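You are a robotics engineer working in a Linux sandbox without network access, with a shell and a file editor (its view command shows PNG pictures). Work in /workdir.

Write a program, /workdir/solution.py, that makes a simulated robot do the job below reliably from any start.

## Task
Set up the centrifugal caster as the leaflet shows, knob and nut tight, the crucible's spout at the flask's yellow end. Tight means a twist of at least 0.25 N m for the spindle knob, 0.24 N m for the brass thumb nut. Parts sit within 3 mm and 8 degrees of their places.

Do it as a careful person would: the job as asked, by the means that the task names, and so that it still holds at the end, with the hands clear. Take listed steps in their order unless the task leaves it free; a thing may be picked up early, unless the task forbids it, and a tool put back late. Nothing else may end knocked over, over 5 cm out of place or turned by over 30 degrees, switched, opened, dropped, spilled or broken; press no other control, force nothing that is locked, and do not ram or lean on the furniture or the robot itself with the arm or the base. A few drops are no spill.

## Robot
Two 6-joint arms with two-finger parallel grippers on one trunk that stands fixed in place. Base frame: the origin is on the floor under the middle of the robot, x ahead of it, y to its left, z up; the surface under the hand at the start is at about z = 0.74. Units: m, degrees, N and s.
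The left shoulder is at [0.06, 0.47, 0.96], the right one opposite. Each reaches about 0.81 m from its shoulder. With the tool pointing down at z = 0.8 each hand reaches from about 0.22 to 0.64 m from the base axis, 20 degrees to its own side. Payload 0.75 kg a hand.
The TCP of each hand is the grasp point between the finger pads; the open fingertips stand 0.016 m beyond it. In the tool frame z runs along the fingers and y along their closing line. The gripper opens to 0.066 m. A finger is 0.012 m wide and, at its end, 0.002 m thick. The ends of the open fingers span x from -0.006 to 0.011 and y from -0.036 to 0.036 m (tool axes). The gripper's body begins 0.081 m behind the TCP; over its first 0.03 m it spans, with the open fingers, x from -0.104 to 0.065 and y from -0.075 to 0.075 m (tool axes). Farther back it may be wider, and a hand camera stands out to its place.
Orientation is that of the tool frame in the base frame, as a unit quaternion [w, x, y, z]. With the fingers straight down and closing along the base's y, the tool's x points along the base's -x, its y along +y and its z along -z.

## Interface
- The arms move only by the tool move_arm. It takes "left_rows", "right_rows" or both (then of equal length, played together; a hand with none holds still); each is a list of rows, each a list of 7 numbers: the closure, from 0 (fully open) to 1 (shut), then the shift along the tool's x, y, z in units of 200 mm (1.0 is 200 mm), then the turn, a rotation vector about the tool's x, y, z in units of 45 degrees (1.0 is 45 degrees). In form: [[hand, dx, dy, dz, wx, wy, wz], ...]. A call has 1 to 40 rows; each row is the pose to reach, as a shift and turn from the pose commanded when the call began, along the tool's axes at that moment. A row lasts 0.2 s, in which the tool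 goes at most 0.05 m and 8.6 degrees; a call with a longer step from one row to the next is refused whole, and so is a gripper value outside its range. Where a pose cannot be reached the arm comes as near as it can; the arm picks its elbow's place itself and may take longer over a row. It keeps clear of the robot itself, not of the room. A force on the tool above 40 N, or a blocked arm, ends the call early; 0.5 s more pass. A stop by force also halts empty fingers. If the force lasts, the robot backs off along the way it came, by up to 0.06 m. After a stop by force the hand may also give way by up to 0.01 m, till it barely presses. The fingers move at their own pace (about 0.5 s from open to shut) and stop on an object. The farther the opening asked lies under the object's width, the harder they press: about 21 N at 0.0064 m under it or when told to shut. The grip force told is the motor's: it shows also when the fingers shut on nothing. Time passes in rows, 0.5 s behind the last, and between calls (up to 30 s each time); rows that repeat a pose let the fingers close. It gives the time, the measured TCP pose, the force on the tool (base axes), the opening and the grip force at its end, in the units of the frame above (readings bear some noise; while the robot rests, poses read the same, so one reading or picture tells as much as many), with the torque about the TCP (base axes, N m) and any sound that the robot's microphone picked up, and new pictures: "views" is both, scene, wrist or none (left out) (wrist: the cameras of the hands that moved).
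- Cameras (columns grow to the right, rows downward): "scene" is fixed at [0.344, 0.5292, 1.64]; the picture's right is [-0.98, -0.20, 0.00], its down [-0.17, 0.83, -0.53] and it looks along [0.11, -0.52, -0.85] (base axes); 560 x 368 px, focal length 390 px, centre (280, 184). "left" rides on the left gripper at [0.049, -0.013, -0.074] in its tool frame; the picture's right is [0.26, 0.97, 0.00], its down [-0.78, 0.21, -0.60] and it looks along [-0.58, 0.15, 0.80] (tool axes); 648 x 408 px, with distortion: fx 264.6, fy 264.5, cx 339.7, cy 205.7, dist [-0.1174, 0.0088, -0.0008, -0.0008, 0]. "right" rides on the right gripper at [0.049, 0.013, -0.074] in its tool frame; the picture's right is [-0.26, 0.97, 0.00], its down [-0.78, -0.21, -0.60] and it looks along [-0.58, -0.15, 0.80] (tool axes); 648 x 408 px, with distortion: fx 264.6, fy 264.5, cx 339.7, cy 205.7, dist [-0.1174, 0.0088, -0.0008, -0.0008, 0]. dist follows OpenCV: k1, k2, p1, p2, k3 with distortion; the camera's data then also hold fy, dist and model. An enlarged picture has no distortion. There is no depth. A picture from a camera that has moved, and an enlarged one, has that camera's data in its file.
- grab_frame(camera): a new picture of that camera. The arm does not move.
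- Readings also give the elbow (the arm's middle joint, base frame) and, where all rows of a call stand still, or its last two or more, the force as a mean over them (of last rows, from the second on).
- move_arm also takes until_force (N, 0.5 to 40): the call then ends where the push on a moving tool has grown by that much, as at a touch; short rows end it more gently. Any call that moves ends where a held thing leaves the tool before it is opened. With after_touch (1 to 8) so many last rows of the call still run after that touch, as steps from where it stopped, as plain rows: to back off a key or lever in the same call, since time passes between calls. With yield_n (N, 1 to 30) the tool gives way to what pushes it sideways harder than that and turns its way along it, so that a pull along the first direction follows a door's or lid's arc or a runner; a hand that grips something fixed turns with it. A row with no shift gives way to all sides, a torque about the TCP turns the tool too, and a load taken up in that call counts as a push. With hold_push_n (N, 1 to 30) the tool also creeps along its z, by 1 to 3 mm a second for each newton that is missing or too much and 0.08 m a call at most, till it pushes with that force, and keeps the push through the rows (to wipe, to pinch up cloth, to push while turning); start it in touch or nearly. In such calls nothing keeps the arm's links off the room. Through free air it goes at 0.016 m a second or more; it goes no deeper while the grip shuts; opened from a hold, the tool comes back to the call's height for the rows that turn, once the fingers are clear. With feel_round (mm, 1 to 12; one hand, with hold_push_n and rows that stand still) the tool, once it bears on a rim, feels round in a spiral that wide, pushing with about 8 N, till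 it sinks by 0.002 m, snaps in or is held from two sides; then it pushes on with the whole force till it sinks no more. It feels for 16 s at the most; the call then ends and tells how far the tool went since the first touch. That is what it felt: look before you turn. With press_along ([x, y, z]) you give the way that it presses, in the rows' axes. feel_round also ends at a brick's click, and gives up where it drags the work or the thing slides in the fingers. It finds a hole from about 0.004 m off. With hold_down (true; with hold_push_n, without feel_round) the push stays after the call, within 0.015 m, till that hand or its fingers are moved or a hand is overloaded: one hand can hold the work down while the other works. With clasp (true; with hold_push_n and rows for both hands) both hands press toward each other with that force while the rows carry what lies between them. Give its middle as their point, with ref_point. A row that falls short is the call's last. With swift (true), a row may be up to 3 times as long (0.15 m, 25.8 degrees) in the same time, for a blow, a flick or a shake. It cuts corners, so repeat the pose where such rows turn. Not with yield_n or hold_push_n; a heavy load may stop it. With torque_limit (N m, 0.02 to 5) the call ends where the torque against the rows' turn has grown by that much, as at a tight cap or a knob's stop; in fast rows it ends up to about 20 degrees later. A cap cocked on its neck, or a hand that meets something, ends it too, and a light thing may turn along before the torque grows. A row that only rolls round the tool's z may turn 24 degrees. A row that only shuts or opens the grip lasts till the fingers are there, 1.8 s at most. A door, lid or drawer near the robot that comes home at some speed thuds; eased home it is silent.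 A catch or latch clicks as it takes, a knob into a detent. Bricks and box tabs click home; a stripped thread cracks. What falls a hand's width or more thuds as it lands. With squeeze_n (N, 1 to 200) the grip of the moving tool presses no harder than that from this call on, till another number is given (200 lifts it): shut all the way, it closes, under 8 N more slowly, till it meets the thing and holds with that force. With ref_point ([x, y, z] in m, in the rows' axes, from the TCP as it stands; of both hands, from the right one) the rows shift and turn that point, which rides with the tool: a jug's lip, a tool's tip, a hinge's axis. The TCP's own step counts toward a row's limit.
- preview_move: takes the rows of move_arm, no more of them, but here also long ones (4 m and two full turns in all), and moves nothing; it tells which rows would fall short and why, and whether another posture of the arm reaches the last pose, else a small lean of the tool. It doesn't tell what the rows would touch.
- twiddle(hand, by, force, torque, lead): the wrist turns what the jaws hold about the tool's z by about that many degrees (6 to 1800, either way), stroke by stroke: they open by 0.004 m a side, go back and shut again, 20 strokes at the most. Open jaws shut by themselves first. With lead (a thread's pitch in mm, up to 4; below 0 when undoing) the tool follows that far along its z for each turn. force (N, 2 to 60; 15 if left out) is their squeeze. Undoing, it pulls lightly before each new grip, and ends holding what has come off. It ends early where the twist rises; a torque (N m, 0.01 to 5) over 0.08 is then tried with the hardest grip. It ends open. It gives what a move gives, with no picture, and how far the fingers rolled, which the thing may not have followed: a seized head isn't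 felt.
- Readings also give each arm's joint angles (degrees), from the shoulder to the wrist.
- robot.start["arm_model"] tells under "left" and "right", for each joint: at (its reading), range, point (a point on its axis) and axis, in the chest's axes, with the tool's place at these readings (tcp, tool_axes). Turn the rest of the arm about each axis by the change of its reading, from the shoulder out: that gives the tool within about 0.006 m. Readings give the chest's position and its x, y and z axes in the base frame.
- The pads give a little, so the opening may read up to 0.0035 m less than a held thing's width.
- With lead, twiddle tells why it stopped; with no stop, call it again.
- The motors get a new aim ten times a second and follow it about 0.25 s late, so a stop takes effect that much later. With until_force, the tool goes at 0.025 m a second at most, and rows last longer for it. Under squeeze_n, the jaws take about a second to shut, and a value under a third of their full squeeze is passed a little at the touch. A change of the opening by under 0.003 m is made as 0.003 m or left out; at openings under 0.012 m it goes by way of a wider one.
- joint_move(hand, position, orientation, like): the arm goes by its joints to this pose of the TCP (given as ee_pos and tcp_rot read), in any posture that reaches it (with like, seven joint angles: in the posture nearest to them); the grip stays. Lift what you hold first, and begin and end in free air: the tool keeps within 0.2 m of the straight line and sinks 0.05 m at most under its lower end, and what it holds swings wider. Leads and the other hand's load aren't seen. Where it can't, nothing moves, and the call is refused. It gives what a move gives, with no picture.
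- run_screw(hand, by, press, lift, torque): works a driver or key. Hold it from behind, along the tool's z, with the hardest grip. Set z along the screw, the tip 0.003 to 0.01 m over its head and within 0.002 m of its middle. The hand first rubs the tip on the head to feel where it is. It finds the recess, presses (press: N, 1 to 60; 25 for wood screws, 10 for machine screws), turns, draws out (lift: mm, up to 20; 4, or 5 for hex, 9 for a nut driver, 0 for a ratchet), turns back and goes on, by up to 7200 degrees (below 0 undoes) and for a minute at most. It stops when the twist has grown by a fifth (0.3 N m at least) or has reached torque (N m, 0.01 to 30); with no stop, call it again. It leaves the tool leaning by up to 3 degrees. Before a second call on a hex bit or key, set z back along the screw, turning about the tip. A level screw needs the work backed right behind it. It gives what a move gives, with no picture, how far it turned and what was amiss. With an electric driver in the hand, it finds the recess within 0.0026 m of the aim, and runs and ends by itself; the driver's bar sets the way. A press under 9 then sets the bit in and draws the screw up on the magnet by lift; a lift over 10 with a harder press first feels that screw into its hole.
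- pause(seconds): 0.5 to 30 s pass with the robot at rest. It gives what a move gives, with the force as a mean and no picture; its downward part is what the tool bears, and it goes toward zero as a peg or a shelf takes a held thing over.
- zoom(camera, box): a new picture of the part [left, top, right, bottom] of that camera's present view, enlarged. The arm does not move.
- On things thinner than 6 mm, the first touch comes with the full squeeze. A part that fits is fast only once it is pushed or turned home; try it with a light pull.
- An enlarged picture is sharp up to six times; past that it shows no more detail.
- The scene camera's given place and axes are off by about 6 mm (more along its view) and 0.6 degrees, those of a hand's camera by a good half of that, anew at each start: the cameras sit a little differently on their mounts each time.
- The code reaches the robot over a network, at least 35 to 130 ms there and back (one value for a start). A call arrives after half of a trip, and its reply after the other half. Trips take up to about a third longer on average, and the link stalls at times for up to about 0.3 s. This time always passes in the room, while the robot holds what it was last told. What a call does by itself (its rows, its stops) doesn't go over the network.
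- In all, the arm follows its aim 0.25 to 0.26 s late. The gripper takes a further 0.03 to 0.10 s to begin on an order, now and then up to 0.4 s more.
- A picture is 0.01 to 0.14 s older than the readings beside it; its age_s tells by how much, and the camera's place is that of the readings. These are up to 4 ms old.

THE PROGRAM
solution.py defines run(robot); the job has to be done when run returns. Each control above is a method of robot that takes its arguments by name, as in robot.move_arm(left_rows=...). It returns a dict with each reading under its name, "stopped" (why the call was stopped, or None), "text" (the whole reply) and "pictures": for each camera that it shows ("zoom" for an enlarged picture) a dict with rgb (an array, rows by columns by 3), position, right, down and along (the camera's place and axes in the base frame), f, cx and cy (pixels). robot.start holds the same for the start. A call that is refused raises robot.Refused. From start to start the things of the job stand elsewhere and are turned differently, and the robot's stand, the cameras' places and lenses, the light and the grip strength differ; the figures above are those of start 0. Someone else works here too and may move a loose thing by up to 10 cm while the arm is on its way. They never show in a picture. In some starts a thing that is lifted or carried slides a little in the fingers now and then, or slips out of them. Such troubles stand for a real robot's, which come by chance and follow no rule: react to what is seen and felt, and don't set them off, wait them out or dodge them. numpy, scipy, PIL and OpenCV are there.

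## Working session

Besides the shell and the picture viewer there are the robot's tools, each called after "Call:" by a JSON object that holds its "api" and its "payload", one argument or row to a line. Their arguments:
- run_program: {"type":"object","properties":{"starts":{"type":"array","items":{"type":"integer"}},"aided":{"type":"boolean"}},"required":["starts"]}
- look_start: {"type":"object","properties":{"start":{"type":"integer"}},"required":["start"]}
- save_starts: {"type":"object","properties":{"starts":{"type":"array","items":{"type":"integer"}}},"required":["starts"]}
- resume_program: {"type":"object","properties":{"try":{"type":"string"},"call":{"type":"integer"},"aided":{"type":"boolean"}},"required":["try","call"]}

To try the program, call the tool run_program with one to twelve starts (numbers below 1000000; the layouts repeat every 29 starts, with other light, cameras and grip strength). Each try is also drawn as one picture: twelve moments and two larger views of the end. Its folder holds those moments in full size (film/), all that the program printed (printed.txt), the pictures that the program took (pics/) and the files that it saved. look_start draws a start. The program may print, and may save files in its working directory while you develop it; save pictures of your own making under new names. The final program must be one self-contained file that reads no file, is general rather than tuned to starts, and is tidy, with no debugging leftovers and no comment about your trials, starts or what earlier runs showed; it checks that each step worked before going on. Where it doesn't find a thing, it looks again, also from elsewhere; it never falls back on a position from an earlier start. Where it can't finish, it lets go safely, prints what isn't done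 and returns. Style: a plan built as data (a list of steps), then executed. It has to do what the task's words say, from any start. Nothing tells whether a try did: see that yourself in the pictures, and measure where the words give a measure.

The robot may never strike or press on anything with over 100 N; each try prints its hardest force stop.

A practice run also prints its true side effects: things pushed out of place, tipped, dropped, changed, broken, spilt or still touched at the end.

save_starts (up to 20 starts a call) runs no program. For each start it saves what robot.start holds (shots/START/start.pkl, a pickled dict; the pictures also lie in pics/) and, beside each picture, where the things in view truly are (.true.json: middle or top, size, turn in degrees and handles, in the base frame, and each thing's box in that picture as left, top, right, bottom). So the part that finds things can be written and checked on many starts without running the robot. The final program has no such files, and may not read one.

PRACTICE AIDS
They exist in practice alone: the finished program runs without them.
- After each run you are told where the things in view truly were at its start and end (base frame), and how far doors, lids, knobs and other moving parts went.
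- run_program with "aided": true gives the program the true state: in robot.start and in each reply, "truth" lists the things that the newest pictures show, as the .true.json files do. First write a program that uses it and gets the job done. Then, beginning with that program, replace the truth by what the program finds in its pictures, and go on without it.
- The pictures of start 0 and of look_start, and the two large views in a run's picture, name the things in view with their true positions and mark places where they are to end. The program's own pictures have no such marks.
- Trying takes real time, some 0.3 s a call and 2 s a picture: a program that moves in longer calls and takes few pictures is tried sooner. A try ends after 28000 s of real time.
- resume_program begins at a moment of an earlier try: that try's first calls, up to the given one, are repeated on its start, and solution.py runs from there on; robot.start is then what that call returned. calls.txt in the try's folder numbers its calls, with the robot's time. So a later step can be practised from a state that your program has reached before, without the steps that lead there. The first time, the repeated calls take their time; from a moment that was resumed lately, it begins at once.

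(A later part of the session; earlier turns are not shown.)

```bash
cd /workdir && ls -la . src dev && wc -l src/*.py && cat src/a_geom.py src/b_shape.py src/c_parts.py
```

```text
.:
total 96
drwxr-xr-x  8 agent agent  4096 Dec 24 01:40 .
drwxr-xr-x 22 root  root   4096 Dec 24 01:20 ..
drwxr-xr-x  2 agent agent  4096 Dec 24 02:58 dev
drwxr-xr-x  2 agent agent  4096 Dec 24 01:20 pics
drwxr-xr-x 35 agent agent  4096 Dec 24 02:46 runs
drwxr-xr-x 42 agent agent  4096 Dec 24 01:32 shots
-rw-r--r--  1 agent agent 64998 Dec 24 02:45 solution.py
drwxr-xr-x  2 agent agent  4096 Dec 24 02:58 src
drwxr-xr-x  3 agent agent  4096 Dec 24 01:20 start0

dev:
total 13820
drwxr-xr-x 2 agent agent    4096 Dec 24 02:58 .
drwxr-xr-x 8 agent agent    4096 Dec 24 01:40 ..
-rw-r--r-- 1 agent agent 1134240 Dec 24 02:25 a.png
-rw-r--r-- 1 agent agent 1057823 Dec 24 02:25 b.png
-rw-r--r-- 1 agent agent    4820 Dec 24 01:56 bases.pkl
-rw-r--r-- 1 agent agent     608 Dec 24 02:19 bases2.pkl
-rw-r--r-- 1 agent agent    1352 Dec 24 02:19 cmp.py
-rw-r--r-- 1 agent agent    4405 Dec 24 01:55 core0.py
-rw-r--r-- 1 agent agent    1582 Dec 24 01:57 dims.json
-rw-r--r-- 1 agent agent    7822 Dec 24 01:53 dims.py
-rw-r--r-- 1 agent agent    1968 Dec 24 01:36 e1.py
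-rw-r--r-- 1 agent agent    1165 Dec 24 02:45 e10.py
-rw-r--r-- 1 agent agent    1922 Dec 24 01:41 e2.py
-rw-r--r-- 1 agent agent   86144 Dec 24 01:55 e3.pkl
-rw-r--r-- 1 agent agent     646 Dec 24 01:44 e3.py
-rw-r--r-- 1 agent agent     629 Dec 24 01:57 e4.py
-rw-r--r-- 1 agent agent    2146 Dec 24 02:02 e5.py
-rw-r--r-- 1 agent agent     571 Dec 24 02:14 e6.py
-rw-r--r-- 1 agent agent    1173 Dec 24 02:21 e7.py
-rw-r--r-- 1 agent agent     782 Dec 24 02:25 e8.py
-rw-r--r-- 1 agent agent    1184 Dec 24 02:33 e9.py
-rw-r--r-- 1 agent agent    3810 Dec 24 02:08 lib.py
-rw-r--r-- 1 agent agent 3874585 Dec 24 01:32 m0.png
-rw-r--r-- 1 agent agent 3818032 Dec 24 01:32 m1.png
-rw-r--r-- 1 agent agent 3001723 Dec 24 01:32 m2.png
-rwxr-xr-x 1 agent agent     171 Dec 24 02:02 mk.sh
-rw-r--r-- 1 agent agent     774 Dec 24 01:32 mont.py
-rw-r--r-- 1 agent agent    4258 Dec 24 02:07 mounts12.pkl
-rw-r--r-- 1 agent agent    2208 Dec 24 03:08 o1.txt
-rw-r--r-- 1 agent agent    2234 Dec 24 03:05 o2.txt
-rw-r--r-- 1 agent agent    4102 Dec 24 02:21 rec.py
-rw-r--r-- 1 agent agent     949 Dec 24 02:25 show.py
-rw-r--r-- 1 agent agent    1294 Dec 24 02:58 sim.py
-rw-r--r-- 1 agent agent     806 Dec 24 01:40 t1.py
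-rw-r--r-- 1 agent agent     917 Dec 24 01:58 t10.py
-rw-r--r-- 1 agent agent     764 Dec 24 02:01 t11.py
-rw-r--r-- 1 agent agent     767 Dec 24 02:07 t12.py
-rw-r--r-- 1 agent agent     345 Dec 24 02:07 t13.py
-rw-r--r-- 1 agent agent    1261 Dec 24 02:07 t14.py
-rw-r--r-- 1 agent agent    2182 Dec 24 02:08 t15.py
-rw-r--r-- 1 agent agent    1321 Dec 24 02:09 t16.py
-rw-r--r-- 1 agent agent  466513 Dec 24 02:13 t16_0.pkl
-rw-r--r-- 1 agent agent  487583 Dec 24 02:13 t16_1.pkl
-rw-r--r-- 1 agent agent     529 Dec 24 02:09 t17.py
-rw-r--r-- 1 agent agent    1786 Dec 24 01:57 t2.py
-rw-r--r-- 1 agent agent    1032 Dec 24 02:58 t20.py
-rw-r--r-- 1 agent agent     345 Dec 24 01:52 t3.py
-rw-r--r-- 1 agent agent     954 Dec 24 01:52 t4.py
-rw-r--r-- 1 agent agent     615 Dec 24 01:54 t5.py
-rw-r--r-- 1 agent agent    2205 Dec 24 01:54 t6.py
-rw-r--r-- 1 agent agent    1516 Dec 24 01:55 t7.py
-rw-r--r-- 1 agent agent    1338 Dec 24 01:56 t8.py
-rw-r--r-- 1 agent agent     938 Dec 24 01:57 t9.py
-rw-r--r-- 1 agent agent     630 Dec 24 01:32 tr.py

src:
total 104
drwxr-xr-x 2 agent agent  4096 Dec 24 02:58 .
drwxr-xr-x 8 agent agent  4096 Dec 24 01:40 ..
-rw-r--r-- 1 agent agent  1814 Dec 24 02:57 a_geom.py
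-rw-r--r-- 1 agent agent  5414 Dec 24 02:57 b_shape.py
-rw-r--r-- 1 agent agent  5464 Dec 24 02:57 c_parts.py
-rw-r--r-- 1 agent agent  9212 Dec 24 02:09 d_fit.py
-rw-r--r-- 1 agent agent 13549 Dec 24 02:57 e_hand.py
-rw-r--r-- 1 agent agent  4753 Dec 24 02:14 f_find.py
-rw-r--r-- 1 agent agent 13999 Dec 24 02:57 g_place.py
-rw-r--r-- 1 agent agent  8150 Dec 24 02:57 h_grasp.py
-rw-r--r-- 1 agent agent  8554 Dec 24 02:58 i_skills.py
-rw-r--r-- 1 agent agent  3381 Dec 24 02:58 j_plan.py
   93 src/a_geom.py
  113 src/b_shape.py
  120 src/c_parts.py
  165 src/d_fit.py
  277 src/e_hand.py
   91 src/f_find.py
  250 src/g_place.py
  156 src/h_grasp.py
  170 src/i_skills.py
   73 src/j_plan.py
 1508 total
from collections import namedtuple
from functools import cached_property, lru_cache
from heapq import heappop, heappush
from itertools import islice, product
from operator import itemgetter

import cv2
import numpy as np
from scipy.spatial import ConvexHull
from scipy.spatial.transform import Rotation

MM = 0.001
DEG = np.pi / 180
BENCH = 0.74
UP = np.array([0.0, 0.0, 1.0])


# ------------------------------------------------------------------ poses

def rx(a):
    c, s = np.cos(a), np.sin(a)
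    return np.array([[1, 0, 0], [0, c, -s], [0, s, c]])


def ry(a):
    c, s = np.cos(a), np.sin(a)
    return np.array([[c, 0, s], [0, 1, 0], [-s, 0, c]])


def rz(a):
    c, s = np.cos(a), np.sin(a)
    return np.array([[c, -s, 0], [s, c, 0], [0, 0, 1]])


def turn(vector):
    return cv2.Rodrigues(np.asarray(vector, float))[0]


def rotvec(R):
    return Rotation.from_matrix(R).as_rotvec()


def pose(p=(0, 0, 0), R=None):
    T = np.eye(4)
    T[:3, 3] = p
    if R is not None:
        T[:3, :3] = R
    return T


def inv(T):
    return pose(-T[:3, :3].T @ T[:3, 3], T[:3, :3].T)


def apply(T, points):
    return np.asarray(points) @ T[:3, :3].T + T[:3, 3]


def step(x):
    """The pose of a shift and a rotation vector."""
    return pose(x[:3], turn(x[3:]))


def between(A, B):
    """The shift and the rotation vector that lead from A to B, in A's axes."""
    D = inv(A) @ B
    return np.r_[D[:3, 3], rotvec(D[:3, :3])]


def raised(T, dz):
    return pose(UP * dz) @ T


def norm(v):
    return np.linalg.norm(v, axis=-1)


def unit(v):
    return v / np.maximum(norm(v), 1e-12)[..., None]


def wrap(a, period=2 * np.pi):
    return (a + period / 2) % period - period / 2


def yaw_of(T):
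    return np.arctan2(T[1, 0], T[0, 0])


def tilt_of(T):
    return np.arccos(np.clip(T[2, 2], -1, 1))


# ------------------------------------------------------------------ shapes

Solid = namedtuple("Solid", "planes corners middle radius")


class Shape:
    """A thing as convex solids with points along its edges; it is built in millimetres."""

    def __init__(self, spacing=1.5):
        self.spacing = spacing
        self.solids = []
        self.edges = np.zeros((0, 13))

    def line(self, a, b, face1=UP, face2=UP, outline_only=False):
        a, b = np.asarray(a, float), np.asarray(b, float)
        count = max(1, int(norm(b - a) / self.spacing + 0.37))
        points = a + (b - a) * ((np.arange(count) + 0.5) / count)[:, None]
        rest = np.tile(np.r_[unit(b - a), face1, face2, outline_only], (count, 1))
        self.edges = np.vstack([self.edges, np.c_[points * MM, rest]])
        return self

    def mark(self, ring, face=UP):
        """A closed line on a face, such as the rim of a hole."""
        for a, b in zip(ring, np.roll(ring, -1, 0)):
            self.line(a, b, face, face)
        return self

    def loft(self, rings, soft=(), crease=35, drawn=True):
        """A solid through rings; the rings in `soft` and flat creases show as an outline only."""
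        rings = np.asarray(rings, float)
        thinned = rings[:, ::max(1, rings.shape[1] // 16)].reshape(-1, 3) * MM
        planes = np.unique(ConvexHull(thinned).equations.round(6), axis=0)
        self.solids.append(Solid(planes, thinned, thinned.mean(0), norm(thinned - thinned.mean(0)).max()))
        if not drawn:
            return self
        ahead = np.roll(rings, -1, 1)
        sides = unit(np.cross(ahead[1:] - rings[:-1], rings[1:] - ahead[:-1]))
        caps = unit(np.cross(rings, ahead).sum(1))[:, None] * np.ones_like(rings)
        faces = np.concatenate([-caps[:1], sides, caps[-1:]])
        faces *= np.sign(caps[0, 0] @ (rings[-1].mean(0) - rings[0].mean(0)))
        for k, ring in enumerate(rings):
            for i, corner in enumerate(ring):
                self.line(corner, ahead[k, i], faces[k, i], faces[k + 1, i], k in soft)
                if k:
                    f, g = faces[k, i], faces[k, i - 1]
                    self.line(rings[k - 1, i], corner, f, g, f @ g > np.cos(crease * DEG))
        return self

    def lathe(self, profile, x=0.0, y=0.0, sides=48, **style):
        return self.loft([circle(r, z, x, y, sides) for r, z in profile], **style)

    def box(self, x0, x1, y0, y1, z0, z1, **style):
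        return self.loft([oblong(x0, x1, y0, y1, z) for z in (z0, z1)], **style)

    def joined(self, other, T):
        """This shape together with another one at T."""
        both, R = Shape(), T[:3, :3]
        both.solids = self.solids + [Solid(planes @ inv(T), apply(T, corners), apply(T, middle), radius)
                                     for planes, corners, middle, radius in other.solids]
        both.edges = np.vstack([self.edges, np.c_[
            apply(T, other.edges[:, :3]), (other.edges[:, 3:12].reshape(-1, 3) @ R.T).reshape(-1, 9), other.edges[:, 12]]])
        return both

    @cached_property
    def corners(self):
        return np.vstack([solid.corners for solid in self.solids])

    @cached_property
    def skin(self):
        """Points all over the thing, to test for collisions."""
        thinned = self.edges[np.unique((self.edges[:, :3] / (5 * MM)).round(), axis=0, return_index=True)[1], :3]
        return np.vstack([self.corners, thinned])

    def facing(self, eye):
        """The edge points, with their directions, that face an eye."""
        ray = eye - self.edges[:, :3]
        a, b = (ray * self.edges[:, 6:9]).sum(1) > 0, (ray * self.edges[:, 9:12]).sum(1) > 0
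        return self.edges[np.where(self.edges[:, 12] > 0, a ^ b, a | b), :6]

    def hides(self, eye, points, margin):
        """Which of the points the thing, grown by a margin, hides from an eye."""
        hidden = np.zeros(len(points), bool)
        rays = unit(points - eye)
        for planes, _, middle, radius in self.solids:
            along = rays @ (middle - eye)
            near = np.flatnonzero((norm(middle - eye) ** 2 - along ** 2 < (radius + abs(margin)) ** 2) & ~hidden)
            start = points[near] @ planes[:, :3].T + planes[:, 3] - margin
            slope = planes[:, :3] @ eye + planes[:, 3] - margin - start + 1e-12
            cut = -start / slope
            hidden[near] = (np.where(slope < 0, cut, 0).max(1, initial=0)
                            < np.where(slope > 0, cut, 1).min(1, initial=1))
        return hidden

    def distance(self, points, far=0.05):
        """A lower bound of the nearest point's distance from the thing; below 0 inside it."""
        for planes, _, middle, radius in self.solids:
            near = points[((points - middle) ** 2).sum(1) < (radius + max(far, 0)) ** 2]
            far = (near @ planes[:, :3].T + planes[:, 3]).max(1).min(initial=far)
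        return far


def circle(r, z, x=0.0, y=0.0, sides=32):
    a = np.arange(sides) * 2 * np.pi / sides
    return np.c_[x + r * np.cos(a), y + r * np.sin(a), np.full(sides, z)]


def oblong(x0, x1, y0, y1, z, r=0.0):
    """A rectangle, with its corners rounded by r."""
    middles = [(x1 - r, y1 - r), (x0 + r, y1 - r), (x0 + r, y0 + r), (x1 - r, y0 + r)]
    return np.array([(x + r * np.cos(a), y + r * np.sin(a), z) for k, (x, y) in enumerate(middles)
                     for a in (k + np.linspace(0, 1, 6 if r else 1)) * np.pi / 2])


# ------------------------------------------------------------------ the caster's parts and the gripper

def add_pin(shape, x, y, r, z0, z1):
    return shape.lathe([(r, z0), (r, z1 - 1.3), (r - 1, z1)], x, y, 16)


def base_shape():
    s = Shape(3)
    s.loft([oblong(e - 80, 80 - e, e - 70, 70 - e, z, 3 - 0.9 * e) for e, z in
            ((2.5, 0), (0.75, 0.75), (0, 2.5), (0, 7.5), (0.75, 9.25), (2.5, 10))], soft=range(6))
    s.lathe([(62.3, 10), (61, 43), (59.6, 45.6), (48, 50)], soft=(1, 2, 3))
    s.spacing = 1.5
    s.lathe([(36.3, 50), (36.3, 61.2), (35.5, 62)], sides=32, soft=(0,))
    s.spacing = 1
    s.lathe([(5.8, 62), (5.8, 70.5), (5, 72)], sides=16, soft=(1, 2))
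    for x, y, z in oblong(-67.8, 67.8, -57.8, 57.8, 10.3):
        s.mark(circle(4, z, x, y, 16))
    return add_pin(add_pin(s, 0, 0, 5, 70.5, 100), 24, 0, 3, 62, 71)


def arm_shape():
    s = Shape(3).box(-150, 182, -20, 20, 0, 12).box(177, 182, -20, 20, 12, 66)
    s.spacing = 1
    s.mark(circle(6.2, 12)).mark(circle(3.5, 12, 24, 0, 24))
    for x, y in ((52, 0), (84, 0), (142, 11), (142, -11)):
        add_pin(s, x, y, 3, 12, 19)
    return add_pin(s, -120, 0, 4, 12, 64.5)


def disc_shape(r, top, hole, sides=48, boss=0):
    s = Shape().lathe([(r, boss), (r, top)], sides=sides).mark(circle(hole, top))
    return s.lathe([(r / 2, 0), (r / 2, boss)], drawn=False) if boss else s


def carriage_shape():
    s = Shape().box(-31.8, 31.8, -24.8, 24.8, 0.3, 15.8)
    s.solids = []
    s.box(-31.8, 31.8, -24.8, 24.8, 0, 8, drawn=False)
    for a in (-1, 1):
        s.box(*sorted((a * 27.5, a * 31.8)), -24.8, 24.8, 0, 15.8, drawn=False)
        s.box(-31.8, 31.8, *sorted((a * 20.5, a * 24.8)), 0, 15.8, drawn=False)
        s.mark(circle(3.6, 8.2, a * 16, 0, 20))
    return s.mark(oblong(-27.5, 27.5, -20.5, 20.5, 15.8)).mark(oblong(-27.2, 27.2, -20.2, 20.2, 8.2))


def cradle_shape():
    s = Shape().box(-20, 20, -9.6, 9.6, 0, 8, drawn=False)
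    for a in (-1, 1):
        s.loft([[(x, a * y, z) for y, z in ((9.6, 0), (28, 0), (28, 24.3), (26, 24.3), (9.6, 8))]
                for x in (-20, 20)], crease=20)
        s.mark(circle(3.8, 8, 0, a * 11, 20))
        s.line((a * 20, -9.6, 8), (a * 20, 9.6, 8), UP, (a, 0, 0))
        s.line((a * 20, -9.6, 0), (a * 20, 9.6, 0), -UP, (a, 0, 0))
    seam = np.isclose(abs(s.edges[:, 1]), 9.6 * MM) & (s.edges[:, 2] < 7.99 * MM)
    s.edges = s.edges[~seam]
    return s


def crucible_shape():
    s = Shape().loft([oblong(e - 26, 26 - e, e - 19, 19 - e, z, 10.7 - e / 2) for e, z in
                      ((2.2, 0), (0, 4.3), (0, 33), (2.1, 35.3))], soft=range(4))
    s.mark(oblong(-21.5, 21.5, -14.5, 14.5, 35.2, 6))
    return s.loft([circle(r, x, 0, 25, 24)[:, [2, 0, 1]] for r, x in ((8, 25), (8, 38), (6, 40))], soft=range(3))


def flask_shape():
    def ring(r, x):
        return circle(r, x, 0, 25, 48)[:, [2, 0, 1]]

    s = Shape().loft([ring(25, -29.8), ring(25, 29.8)])
    for x in (-27.7, -20.5):
        for a, b in zip(ring(25.1, x), np.roll(ring(25.1, x), -1, 0)):
            outward = unit((a + b) / 2 - (x, 0, 25))
            s.line(a, b, outward, outward)
    return s.mark(ring(23.5, -29.8), (-1, 0, 0)).mark(ring(23.5, 29.8), (1, 0, 0))


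@lru_cache(None)
def jaws_shape(gap):
    s = Shape()
    for a in (-1, 1):
        def at(x, y, z):
            return x, a * (gap / 2 + y), z

        s.loft([[at(x0, y0, z), at(x1, y0, z), at(x1, y1, z), at(x0, y1, z)] for x0, x1, y0, y1, z in
                ((-1.3, 8.7, 0, 1.4, 14.9), (-19, 17.9, 4.9, 23.7, -34))])
        for x in (-9.1, 8.4):
            s.line(at(2, 1.75, -2.4), at(x, 4.9, -34), (0, -a, 0), (0, -a, 0))
        s.loft([[at(x0, 5, z), at(x1, 5, z), at(x2, 10, z), at(x2, y, z), at(x0, y, z)] for x0, x1, x2, y, z in
                ((-19, 18, 19, 24, -34), (-22, 22, 28, 40, -46), (-26, 25, 33, 40, -66))], drawn=False)
    return s


def gripper_shape():
    s = Shape(10).box(-28, 28, -75, 75, -111, -68).box(-30, 30, -30, 30, -200, -111)
    return s.box(-120, -28, -25, 25, -135, -78).box(28, 65, -27, 27, -100, -72)


# tint: log brightness, red over green and green over blue, against the bench.
# patch: middle, length and width of what has that tint, in mm. symmetry: like positions in a turn.
Kind = namedtuple("Kind", "shape tint patch symmetry mass")
GREEN, RED, YELLOW, BLUE = (-0.3, -0.21, 0.1), (-0.45, 0.7, 0.04), (0.0, 0.2, 0.85), (-0.55, -0.32, -0.35)
BLACK, GREY, WHITE = (-0.75, 0.0, -0.03), (-0.15, 0.0, -0.02), (0.4, 0.04, 0.05)
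ROUND = 48
KINDS = {
    "base": Kind(base_shape(), GREEN, (0, 0, 20, 160, 140), 1, 0.0),
    "arm": Kind(arm_shape(), GREEN, (16, 0, 10, 332, 42), 1, 0.55),
    "collar": Kind(disc_shape(16, 10, 5.5), GREY, (0, 0, 8, 30, 30), ROUND, 0.05),
    "knob": Kind(disc_shape(21, 20, 5.3, 8, 6), BLACK, (0, 0, 16, 38, 38), 8, 0.03),
    "large weight": Kind(disc_shape(26, 12, 4.6), RED, (0, 0, 10, 46, 46), ROUND, 0.15),
    "small weight": Kind(disc_shape(20, 12, 4.6), RED, (0, 0, 10, 36, 36), ROUND, 0.1),
    "nut": Kind(disc_shape(15.5, 14, 4.3, 12, 4), YELLOW, (0, 0, 12, 28, 28), 12, 0.05),
    "carriage": Kind(carriage_shape(), BLACK, (0, 0, 10, 64, 50), 2, 0.05),
    "cradle": Kind(cradle_shape(), BLUE, (0, 0, 14, 40, 56), 2, 0.05),
    "crucible": Kind(crucible_shape(), WHITE, (2, 0, 32, 54, 38), 1, 0.05),
    "flask": Kind(flask_shape(), YELLOW, (-24, 0, 45, 9, 44), 1, 0.2),
}
GRIPPER, FOREARM_SHAPE = gripper_shape(), Shape(20).box(-250, 25, -30, 30, -28, 28)
```

```bash
cd /workdir && cat src/d_fit.py src/e_hand.py
```

```text
# ------------------------------------------------------------------ fitting shapes to pictures

class Body:
    """A shape with its pose, in the room or, if held, in the tool frame."""

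    def __init__(self, name, T, held=False, shape=None):
        self.name, self.kind, self.T, self.held = name, KINDS.get(name), T, held
        self.shape = shape or self.kind.shape
        self.support = 0.0
        self.seen = 0


class Picture:
    """A picture without distortion; `mount` is its camera's pose on whatever carries it."""

    def __init__(self, data, mount=None):
        self.rgb, self.f, self.centre = data["rgb"], data["f"], np.array([data["cx"], data["cy"]]) - 0.5
        self.valid = np.ones(self.rgb.shape[:2], np.uint8)
        if data.get("dist") is not None:
            lens = np.array([[self.f, 0, self.centre[0]], [0, data["fy"], self.centre[1]], [0, 0, 1]])
            size = (int(self.rgb.shape[1] * 1.2), int(self.rgb.shape[0] * 1.2))
            self.centre = self.centre * 1.2
            flat = np.array([[self.f, 0, self.centre[0]], [0, self.f, self.centre[1]], [0, 0, 1]])
            maps = cv2.initUndistortRectifyMap(lens, np.array(data["dist"], float), None, flat, size, cv2.CV_32FC1)
            self.rgb = cv2.remap(self.rgb, *maps, cv2.INTER_CUBIC, borderMode=cv2.BORDER_REPLICATE)
            self.valid = cv2.remap(self.valid, *maps, cv2.INTER_NEAREST)
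        self.size = np.array(self.rgb.shape[1::-1])
        self.mount = np.eye(4) if mount is None else mount
        self.tone = np.log(self.rgb.astype(np.float32) + 25)
        self.blurs, self.ridges = {}, {}

    def project(self, points):
        return points[..., :2] / np.maximum(points[..., 2:], 0.005) * self.f + self.centre

    def shows(self, uv, border=3):
        inside = ((uv > border) & (uv < self.size - 1 - border)).all(-1)
        at = np.where(inside[..., None], uv, 0).astype(int)
        return inside & (self.valid[at[..., 1], at[..., 0]] > 0)

    def blurred(self, sigma):
        if sigma not in self.blurs:
            self.blurs[sigma] = cv2.GaussianBlur(self.tone, (0, 0), sigma)
        return self.blurs[sigma]

    def edges_across(self, uv, normal, stride, count):
        """The three clearest edges on a short line through each point: offsets and strengths."""
        image = self.blurred(0.7 * stride)
        line = uv[:, None] + (np.arange(-count - 2, count + 3) * stride)[:, None] * normal[:, None]
        side = normal[:, None, ::-1] * [-1, 1] * (1 + 0.5 * stride)
        profile = sum(cv2.remap(image, (line + k * side).astype(np.float32), None, cv2.INTER_LINEAR,
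                                borderMode=cv2.BORDER_REPLICATE) for k in (-1, 0, 1)) / 3
        slope = norm(profile[:, 2:] - profile[:, :-2])
        floor = max(0.012, 3.5 * np.percentile(slope, 30))
        a, b, c = slope[:, :-2], slope[:, 1:-1], slope[:, 2:]
        peaks = np.where((b > a) & (b >= c) & (b > floor), b, 0)
        offsets = (np.arange(-count, count + 1) + 0.5 * (c - a) / np.maximum(2 * b - a - c, 1e-6)) * stride
        best = np.argsort(-peaks, 1)[:, :3]
        peaks = np.take_along_axis(peaks, best, 1)
        return np.where(peaks > 0, np.take_along_axis(offsets, best, 1), 0), peaks ** 2 / (peaks ** 2 + (2.5 * floor) ** 2)

    def edge_maps(self, shrink):
        """Of the picture made smaller: how much of an edge each pixel is, in eight directions."""
        if shrink not in self.ridges:
            small = cv2.resize(self.tone, None, fx=1 / shrink, fy=1 / shrink, interpolation=cv2.INTER_AREA)
            gx, gy = cv2.Sobel(small, -1, 1, 0, scale=0.25), cv2.Sobel(small, -1, 0, 1, scale=0.25)
            xx, yy, xy = (gx * gx).sum(2), (gy * gy).sum(2), (gx * gy).sum(2)
            self.ridges[shrink] = [
                cv2.GaussianBlur((((xx - yy) * np.cos(a) + 2 * xy * np.sin(a)) / (xx + yy + 0.01))
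                                 .astype(np.float32).clip(-0.3), (0, 0), 0.8) for a in np.arange(8) * np.pi / 4]
        return self.ridges[shrink]


def camera_pose(data):
    axes = np.column_stack([data["right"], data["down"], data["along"]])
    return pose(data["position"], Rotation.from_matrix(axes).as_matrix())


def in_camera(picture, carrier, body):
    return inv(picture.mount) @ (body.T if body.held else inv(carrier) @ body.T)


def outline(picture, carrier, body, others=(), most=500):
    """The edge points of a body that the picture shows, with their pixels and normals there."""
    C = in_camera(picture, carrier, body)
    eye = inv(C)[:3, 3]
    edges = body.shape.facing(eye)
    points = apply(C, edges[:, :3])
    edges = edges[(points[:, 2] > 0.02) & picture.shows(picture.project(points))]
    edges = edges[np.linspace(0, len(edges), min(most, len(edges)), endpoint=False).astype(int)]
    edges = edges[~body.shape.hides(eye, edges[:, :3], -0.15 * MM)]
    for other in others:
        if other is not body and len(edges):
            back = inv(in_camera(picture, carrier, other))
            edges = edges[~other.shape.hides(back[:3, 3], apply(back @ C, edges[:, :3]), 0.8 * MM)]
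    uv = picture.project(apply(C, edges[:, :3]))
    along = unit(picture.project(apply(C, edges[:, :3] + 0.1 * MM * edges[:, 3:])) - uv)
    return edges[:, :3], uv, along[:, ::-1] * [-1, 1]


def best_shift(picture, uv, normal, reach, shrink):
    """The shift within `reach` pixels that lays an outline best on the picture's edges, and its score."""
    maps = picture.edge_maps(shrink)
    r = int(np.ceil(reach / shrink))
    rows, columns = maps[0].shape
    score = np.zeros((2 * r + 1, 2 * r + 1), np.float32)
    bins = np.round(np.arctan2(normal[:, 1], normal[:, 0]) * 8 / np.pi).astype(int) % 8
    for (u, v), k in zip(np.round((uv + 0.5) / shrink - 0.5).astype(int).tolist(), bins):
        u0, u1, v0, v1 = max(u - r, 0), min(u + r + 1, columns), max(v - r, 0), min(v + r + 1, rows)
        score[v0 - v + r:v1 - v + r, u0 - u + r:u1 - u + r] += maps[k][v0:v1, u0:u1]
    v, u = np.unravel_index(score.argmax(), score.shape)
    return np.array([u - r, v - r], float) * shrink, score.max() / max(len(uv), 1)


def fit(pictures, carrier, play, free, screens=(), reach=8.0, start=None):
    """Move bodies, and the carrier of the camera, till their edges lie on those of the pictures.

    `free` maps each body, and `play` the carrier, to how far it may be off along and about its own
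    axes. `screens` only hide things. Gives the carrier's pose and the covariance of all the poses.
    """
    bodies = list(free)
    expected = [carrier] + [body.T for body in bodies]
    carrier = carrier if start is None else start
    stiffness = 1 / np.maximum(np.concatenate([play] + list(free.values())), 1e-6) ** 2
    stages = [reach / 2.5 ** k for k in range(4) if reach / 2.5 ** k > 4.5] + [4.0]
    for span in stages:
        stride = max(1, round(span / 7))
        found = []
        for picture in pictures:
            for k, body in enumerate(bodies):
                points, uv, normal = outline(picture, carrier, body, bodies + list(screens))
                if len(points):
                    offsets, strength = picture.edges_across(uv, normal, stride, int(np.ceil(span / stride)))
                    found.append((picture, k, points, normal, (uv * normal).sum(1)[:, None] + offsets, strength))
        for width in np.geomspace(0.6 * span, max(0.7, 0.15 * span), 7):
            poses = [carrier] + [body.T for body in bodies]
            matrix = np.diag(stiffness)
            vector = stiffness * np.concatenate([between(T, E) for T, E in zip(poses, expected)])
            tally = np.zeros((len(bodies), 2))
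            for picture, k, points, normal, targets, strength in found:
                C = in_camera(picture, carrier, bodies[k])
                X = apply(C, points)
                miss = targets - (picture.project(X) * normal).sum(1)[:, None]
                share = strength * np.exp(-0.5 * (miss / width) ** 2)
                share *= strength / (share.sum(1, keepdims=True) + 0.15) / (1.5 * width) ** 2
                slope = np.c_[normal, -(normal * X[:, :2]).sum(1) / X[:, 2]] * picture.f / X[:, 2:]
                own, tool = slope @ C[:3, :3], slope @ picture.mount[:3, :3].T * (not bodies[k].held)
                J = np.c_[-tool, np.cross(tool, apply(picture.mount, X)), own, np.cross(points, own)]
                at = np.r_[0:6, 6 * k + 6:6 * k + 12]
                matrix[np.ix_(at, at)] += J.T @ (J * share.sum(1)[:, None])
                vector[at] += J.T @ (share * miss).sum(1)
                tally[k] += ((abs(miss) < 1.5) & (strength > 0)).any(1).sum(), len(points)
            change = np.linalg.solve(matrix, vector).reshape(-1, 6)
            carrier = carrier @ step(change[0])
            for body, x in zip(bodies, change[1:]):
                body.T = body.T @ step(x)
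    for body, (hits, count) in zip(bodies, tally):
        body.support, body.seen = hits / max(count, 1), int(count)
    return carrier, np.linalg.inv(matrix)


def slack(shift=0.0, lift=0.0, tilt=0.0, spin=0.0):
    """How far a pose may be off: mm across and along its z, degrees across and about its z."""
    return np.array([shift * MM, shift * MM, lift * MM, tilt * DEG, tilt * DEG, spin * DEG])


# ------------------------------------------------------------------ the robot's arms

UPPER_ARM, FOREARM, HAND, KINK = 0.3059, 0.3, 0.1997, 11.31 * DEG
JOINT_RANGE = np.array([[-170, -100, 28.5, -150, 10, -173], [170, 69.5, 170, 150, 124, 173]]) * DEG
FLANGE = np.array([[0, 0, 1.0], [0, 1, 0], [-1, 0, 0]])
DOWN = np.diag([-1.0, 1, -1])
WIDEST = 0.066
TRUNK_FRONT, TRUNK_TOP = 0.178, 0.847
OUTERMOST = np.vstack([oblong(-15, 15, -75, 75, -81), oblong(0, 59, -25, 25, -80), oblong(-24, 24, -56, 56, -45),
                       oblong(-104, 30, -25, 25, -105), oblong(-30, 30, -25, 25, -150)]) * MM


class Trouble(Exception):
    """Something did not go as planned."""


def chain(shoulder, q):
    """The tool's pose at these joint angles, and a point on each joint's axis with that axis."""
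    R0 = rz(q[0])
    elbow = shoulder + R0 @ ry(q[1] + KINK) @ UP * UPPER_ARM
    R2 = R0 @ ry(q[1] + q[2] - np.pi / 2)
    wrist = elbow + R2[:, 0] * FOREARM
    R4 = R2 @ rx(q[3]) @ ry(q[4])
    T = pose(wrist + R4[:, 0] * HAND, R4 @ rx(q[5]) @ FLANGE)
    return T, [shoulder, shoulder, elbow, wrist, wrist, wrist], [UP, R0[:, 1], R0[:, 1], R2[:, 0], R4[:, 1], R4[:, 0]]


def jacobian(shoulder, q):
    """How the tool shifts and turns, in its own axes, with each joint."""
    T, points, axes = chain(shoulder, q)
    return np.c_[np.cross(axes, T[:3, 3] - points) @ T[:3, :3], axes @ T[:3, :3]].T


def wrist_of(T):
    return T[:3, 3] - HAND * T[:3, 2]


def joints_for(shoulder, T):
    w = wrist_of(T) - shoulder
    d = np.clip(norm(w), 0.05, UPPER_ARM + FOREARM - 1e-4)
    waist = np.arctan2(w[1], w[0])
    lift = np.arctan2(norm(w[:2]), w[2]) - np.arccos((UPPER_ARM ** 2 + d * d - FOREARM ** 2) / (2 * UPPER_ARM * d))
    bend = np.pi - np.arccos((UPPER_ARM ** 2 + FOREARM ** 2 - d * d) / (2 * UPPER_ARM * FOREARM))
    M = (rz(waist) @ ry(lift + bend - np.pi / 2)).T @ T[:3, :3] @ FLANGE.T
    return np.array([waist, lift - KINK, bend + KINK, np.arctan2(M[1, 0], -M[2, 0]),
                     np.arccos(np.clip(M[0, 0], -1, 1)), np.arctan2(M[0, 1], M[0, 2])])


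def tool_turn(heading=0.0, lean=0.0, cant=0.0):
    """Fingers down, then leaned so that they point toward a heading, and canted to one side."""
    return rz(heading) @ rx(cant) @ ry(-lean) @ DOWN


class Errors:
    """What the pictures have told about the readings: offsets of the six joints and a shift in the
    room, as a Gaussian process over the posture, the load and the time."""

    def __init__(self):
        self.states, self.slopes, self.values, self.noises = np.zeros((0, 8)), [], [], []
        self.weights = np.zeros((0, 9))
        self.count = 0

    @staticmethod
    def kernel(a, b):
        apart = a[:, None] - b
        near = np.exp(-0.5 * (norm(apart[..., :6])[..., None] / (20 * DEG)) ** 2)
        lately = 0.6 ** abs(apart[..., 7:])
        load = (a[:, None, 6:7] * b[:, 6:7]) * np.array([0, 1, 1, 0.5, 0.5, 0])
        joints = 3 ** 2 + 1.2 ** 2 * np.exp(-0.5 * (apart[..., :6] / (35 * DEG)) ** 2) + 0.2 ** 2 * near + 4 * load
        shift = np.array([15, 15, 3]) ** 2 + 0.7 ** 2 * near + 0.5 ** 2 * lately
        return np.concatenate([(joints + 0.1 ** 2 * lately) * DEG ** 2, shift * MM ** 2], -1)

    def at(self, q, load):
        return (self.kernel(np.r_[q, load, self.count][None], self.states)[0] * self.weights).sum(0)

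    def learn(self, q, load, slope, value, noise):
        self.count += 1
        self.states = np.vstack([self.states, np.r_[q, load, self.count]])[-60:]
        self.slopes, self.values, self.noises = (
            (old + [new])[-60:] for old, new in ((self.slopes, slope), (self.values, value), (self.noises, noise)))
        J, n = np.array(self.slopes), len(self.states)
        K = np.einsum("aik,abk,bjk->aibj", J, self.kernel(self.states, self.states), J, optimize=True)
        K[np.arange(n), :, np.arange(n)] += self.noises
        solved = np.linalg.solve(K.reshape(6 * n, 6 * n), np.ravel(self.values))
        self.weights = np.einsum("aik,ai->ak", J, solved.reshape(n, 6))


class Hand:
    """An arm with its gripper and camera. Poses given to it and taken from it are true ones."""

    def __init__(self, robot, side):
        self.robot, self.side = robot, side
        self.sign = 1 if side == "left" else -1
        self.shoulder = np.array([0.06, 0.47 * self.sign, 0.96])
        self.flip = np.array([-self.sign, 1, 1, -self.sign, 1, -self.sign])
        self.errors, self.held, self.load, self.opening = Errors(), None, 0.0, WIDEST
        self.extra_sag, self.extra_rub = np.zeros(6), np.zeros(6)
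        self.read(robot.start)
        self.aim, self.aim_known = self.q, False
        self.lens = robot.start["pictures"][side]
        self.told_mount = self.mount = inv(self.read_pose(self.q)) @ camera_pose(self.lens)
        self.home = pose((0.28, 0.42 * self.sign, 1.06), DOWN)

    def read_pose(self, q):
        return chain(self.shoulder, q)[0]

    def true_pose(self, q):
        error = self.errors.at(q, self.load)
        return pose(error[6:]) @ self.read_pose(q + error[:6])

    def readings_for(self, T):
        q = joints_for(self.shoulder, T)
        for _ in range(3):
            error = self.errors.at(q, self.load)
            q = joints_for(self.shoulder, pose(-error[6:]) @ T) - error[:6]
        return q

    @property
    def T(self):
        return self.true_pose(self.q)

    def read(self, reply):
        self.reply = reply
        self.gap = reply[self.side + "_finger_gap"]
        self.q = np.delete(reply[self.side + "_joint angles"], 2) * DEG * self.flip
        turned = Rotation.from_quat(np.roll(reply[self.side + "_tcp_rot"], -1)).as_matrix()
        self.sharpen(pose(reply[self.side + "_ee_pos"], turned), 0.04 * DEG)

    def sharpen(self, T, doubt):
        """Bring the joint readings into line with a reading of the tool's pose."""
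        weights = 1 / slack(0.12, 0.12, 0.06, 0.06)
        J = jacobian(self.shoulder, self.q) * weights[:, None]
        miss = between(self.read_pose(self.q), T) * weights
        self.q = self.q + np.linalg.solve(J.T @ J + np.eye(6) / doubt ** 2, J.T @ miss)

    def learn(self, T, covariance):
        """Take in that a picture shows the tool at T."""
        error = self.errors.at(self.q, self.load)
        for _ in range(2):
            guess = pose(error[6:]) @ self.read_pose(self.q + error[:6])
            slope = np.c_[jacobian(self.shoulder, self.q + error[:6]), np.r_[guess[:3, :3].T, np.zeros((3, 3))]]
            miss = between(guess, T)
            value = miss + slope @ error
            spread = np.r_[[(2 * DEG) ** 2] * 6, [(5 * MM) ** 2] * 3][:, None] * slope.T
            error = error + spread @ np.linalg.solve(slope @ spread + covariance, miss)
        self.errors.learn(self.q, self.load, slope, value, covariance)

    def lag(self, q, way):
        """How far the soft joints stay from their aim when they come from below (1) or above (-1)."""
        T, points, axes = chain(self.shoulder, q)
        sinks = -np.cross(axes, T[:3, 3] - points)[:, 2]
        out = norm((points[3] - self.shoulder)[:2])
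        sag = sinks * (np.array([0, 0, 0.8, 2.2, 2.0, 0]) + self.load * np.array([0, 2.1, 3.5, 9, 9, 0]))
        sag[1] += 3.1 * out
        rub = np.array([0.14, 0.55 + 0.47 * sag[1], 0.45, 0.15, 0.2, 0.2])
        return (sag - way * rub) * DEG + self.extra_sag - way * self.extra_rub

    def send(self, aims, openings=None, **options):
        """Play these joint aims, one a row."""
        rows, last = [], self.aim
        for aim, opening in zip(aims, openings or [self.opening] * len(aims)):
            x = between(self.read_pose(last), self.read_pose(aim))
            count = int(max(norm(x[:3]) / 0.047, norm(x[3:]) / (8.2 * DEG))) + 1
            rows += [(last + (aim - last) * k / count, opening) for k in range(1, count + 1)]
            last = aim
        for first in range(0, len(rows), 40):
            part, origin = rows[first:first + 40], self.read_pose(self.aim)
            options[self.side + "_rows"] = [
                np.r_[1 - opening / WIDEST, between(origin, self.read_pose(aim)) / slack(200, 200, 45, 45)].tolist()
                for aim, opening in part]
            self.read(self.robot.move_arm(**options))
            self.aim, self.opening = part[-1]
            if self.reply["stopped"]:
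                self.aim, self.aim_known = self.q, False
                raise Trouble(f"the {self.side} arm stopped: {self.reply['stopped']}")

    def jump(self, q):
        """Go by the joints, after which the motors' aim is known exactly."""
        T = self.read_pose(q)
        self.read(self.robot.joint_move(
            hand=self.side, position=T[:3, 3].tolist(), like=np.insert(q * self.flip / DEG, 2, 0).tolist(),
            orientation=np.roll(Rotation.from_matrix(T[:3, :3]).as_quat(), 1).tolist()))
        self.aim, self.aim_known = q, True

    def leads(self, path):
        """The aims that lead the joints through these readings, and the way that each goes last."""
        way, aims = np.zeros(6), []
        for last, q in zip([self.q] + path, path):
            way = np.clip(way + (q - last) / (0.08 * DEG), -1, 1)
            aims.append(np.clip(q - self.lag(q, way), *JOINT_RANGE))
        return aims, way

    def follow(self, poses, free=True):
        """Go through these poses, one a row, and ease off so that the joints stay where they are."""
        path = [self.readings_for(T) for T in poses]
        aims, way = self.leads(path)
        self.send(aims + [aims[-1], np.clip(path[-1] - self.lag(path[-1], 0), *JOINT_RANGE)])
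        if free:
            if norm(self.T[:3, 3] - poses[-1][:3, 3]) > 0.015:
                raise Trouble(f"the {self.side} hand was held up")
            miss = np.clip(self.q - path[-1], -0.6 * DEG, 0.6 * DEG)
            self.extra_sag += 0.3 * miss
            self.extra_rub[1] -= 0.3 * miss[1] * way[1]

    def line(self, T, pace=0.02):
        """Poses from here to T, with the wrist on a straight line."""
        start = self.T
        x = between(start, T)
        count = int(max(norm(x[:3]) / pace, norm(x[3:]) / (6 * DEG))) + 1
        return [pose(wrist_of(start) * (1 - t) + wrist_of(T) * t, start[:3, :3] @ turn(x[3:] * t)) @ pose(UP * HAND)
                for t in np.arange(1, count + 1) / count]

    def go(self, T, across=5 * MM, height=6 * MM, pace=0.02, tries=5):
        """Go straight to T and correct till the tool is within these distances of it."""
        for _ in range(tries):
            miss = self.T[:3, 3] - T[:3, 3]
            if norm(miss[:2]) < across and abs(miss[2]) < height and norm(between(self.T, T)[3:]) < 1.2 * DEG:
                break
            self.follow(self.line(T, pace))

    def rise(self, height, pace=0.02):
        self.follow(self.line(raised(self.T, height), pace), free=False)

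    def grip(self, opening):
        if opening != self.opening:
            self.send([self.aim], [opening])

    def strain(self, T, margin=3 * DEG):
        """How awkward a pose is; infinite where it is out of reach."""
        if norm(wrist_of(T) - self.shoulder) > 0.63:
            return np.inf
        q = self.readings_for(T)
        room = self.trunk_room(q)
        if (q < JOINT_RANGE[0] + margin).any() or (q > JOINT_RANGE[1] - margin).any() or room < 4 * MM:
            return np.inf
        q = q / DEG
        return (max(0, 60 - q[2]) / 18) ** 2 + (max(0, 40 - q[4]) / 20) ** 2 + (q[3] / 70) ** 2 + (q[5] / 130) ** 2 \
            + max(0, 2 - room / 0.008) ** 2

    def trunk_room(self, q):
        x, _, z = apply(self.read_pose(q), OUTERMOST).T
        return np.maximum(x - TRUNK_FRONT, z - TRUNK_TOP).min()

    def calibrate(self):
        """Find where the camera sits from where it shows the open fingers."""
        self.grip(WIDEST)
        jaws, here = self.jaws(), np.eye(4)
        picture = self.picture(oblong(0, 0, -0.036, 0.036, 0.01), 0.012)
        snap(picture, here, jaws, [pose(self.mount[:3, 2] * d * MM) for d in range(-15, 16, 3)], (), 0.012)
        for reach in (25, 10):
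            fit([picture], here, slack(), {jaws: slack(5, 5, 0.07, 0.07)}, reach=reach)
        if jaws.support > 0.65:
            self.mount = inv(jaws.T) @ self.mount
        return jaws.support > 0.65

    def jaws(self):
        return Body("jaws", np.eye(4), True, jaws_shape(round(self.gap / MM, 1)))

    def picture(self, points=None, margin=0.0):
        """A picture of the whole view, or enlarged so that it holds these points of the tool frame."""
        if points is None:
            data = self.robot.grab_frame(camera=self.side)["pictures"][self.side]
        else:
            X = apply(inv(self.mount), points)
            X = np.concatenate([X + (a, b, 0) for a in (-margin, margin) for b in (-margin, margin)])
            flat = np.clip(X[:, :2] / np.maximum(X[:, 2:], 0.01), (-1.5, -1), (1.5, 1))
            r2, (k1, k2) = (flat ** 2).sum(1, keepdims=True), self.lens["dist"][:2]
            uv = flat * (1 + k1 * r2 + k2 * r2 ** 2) * self.lens["f"] + (self.lens["cx"], self.lens["cy"])
            whole = np.array(self.lens["rgb"].shape[1::-1])
            size = whole * np.clip((np.ptp(uv, axis=0) / whole).max(), 1 / 6, 0.9)
            corner = np.clip((uv.min(0) + uv.max(0) - size) / 2, 0, whole - size)
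            box = np.r_[corner, corner + size].astype(int).tolist()
            data = self.robot.zoom(camera=self.side, box=box)["pictures"]["zoom"]
        self.sharpen(camera_pose(data) @ inv(self.told_mount), 0.1 * DEG)
        return Picture(data, self.mount)
```

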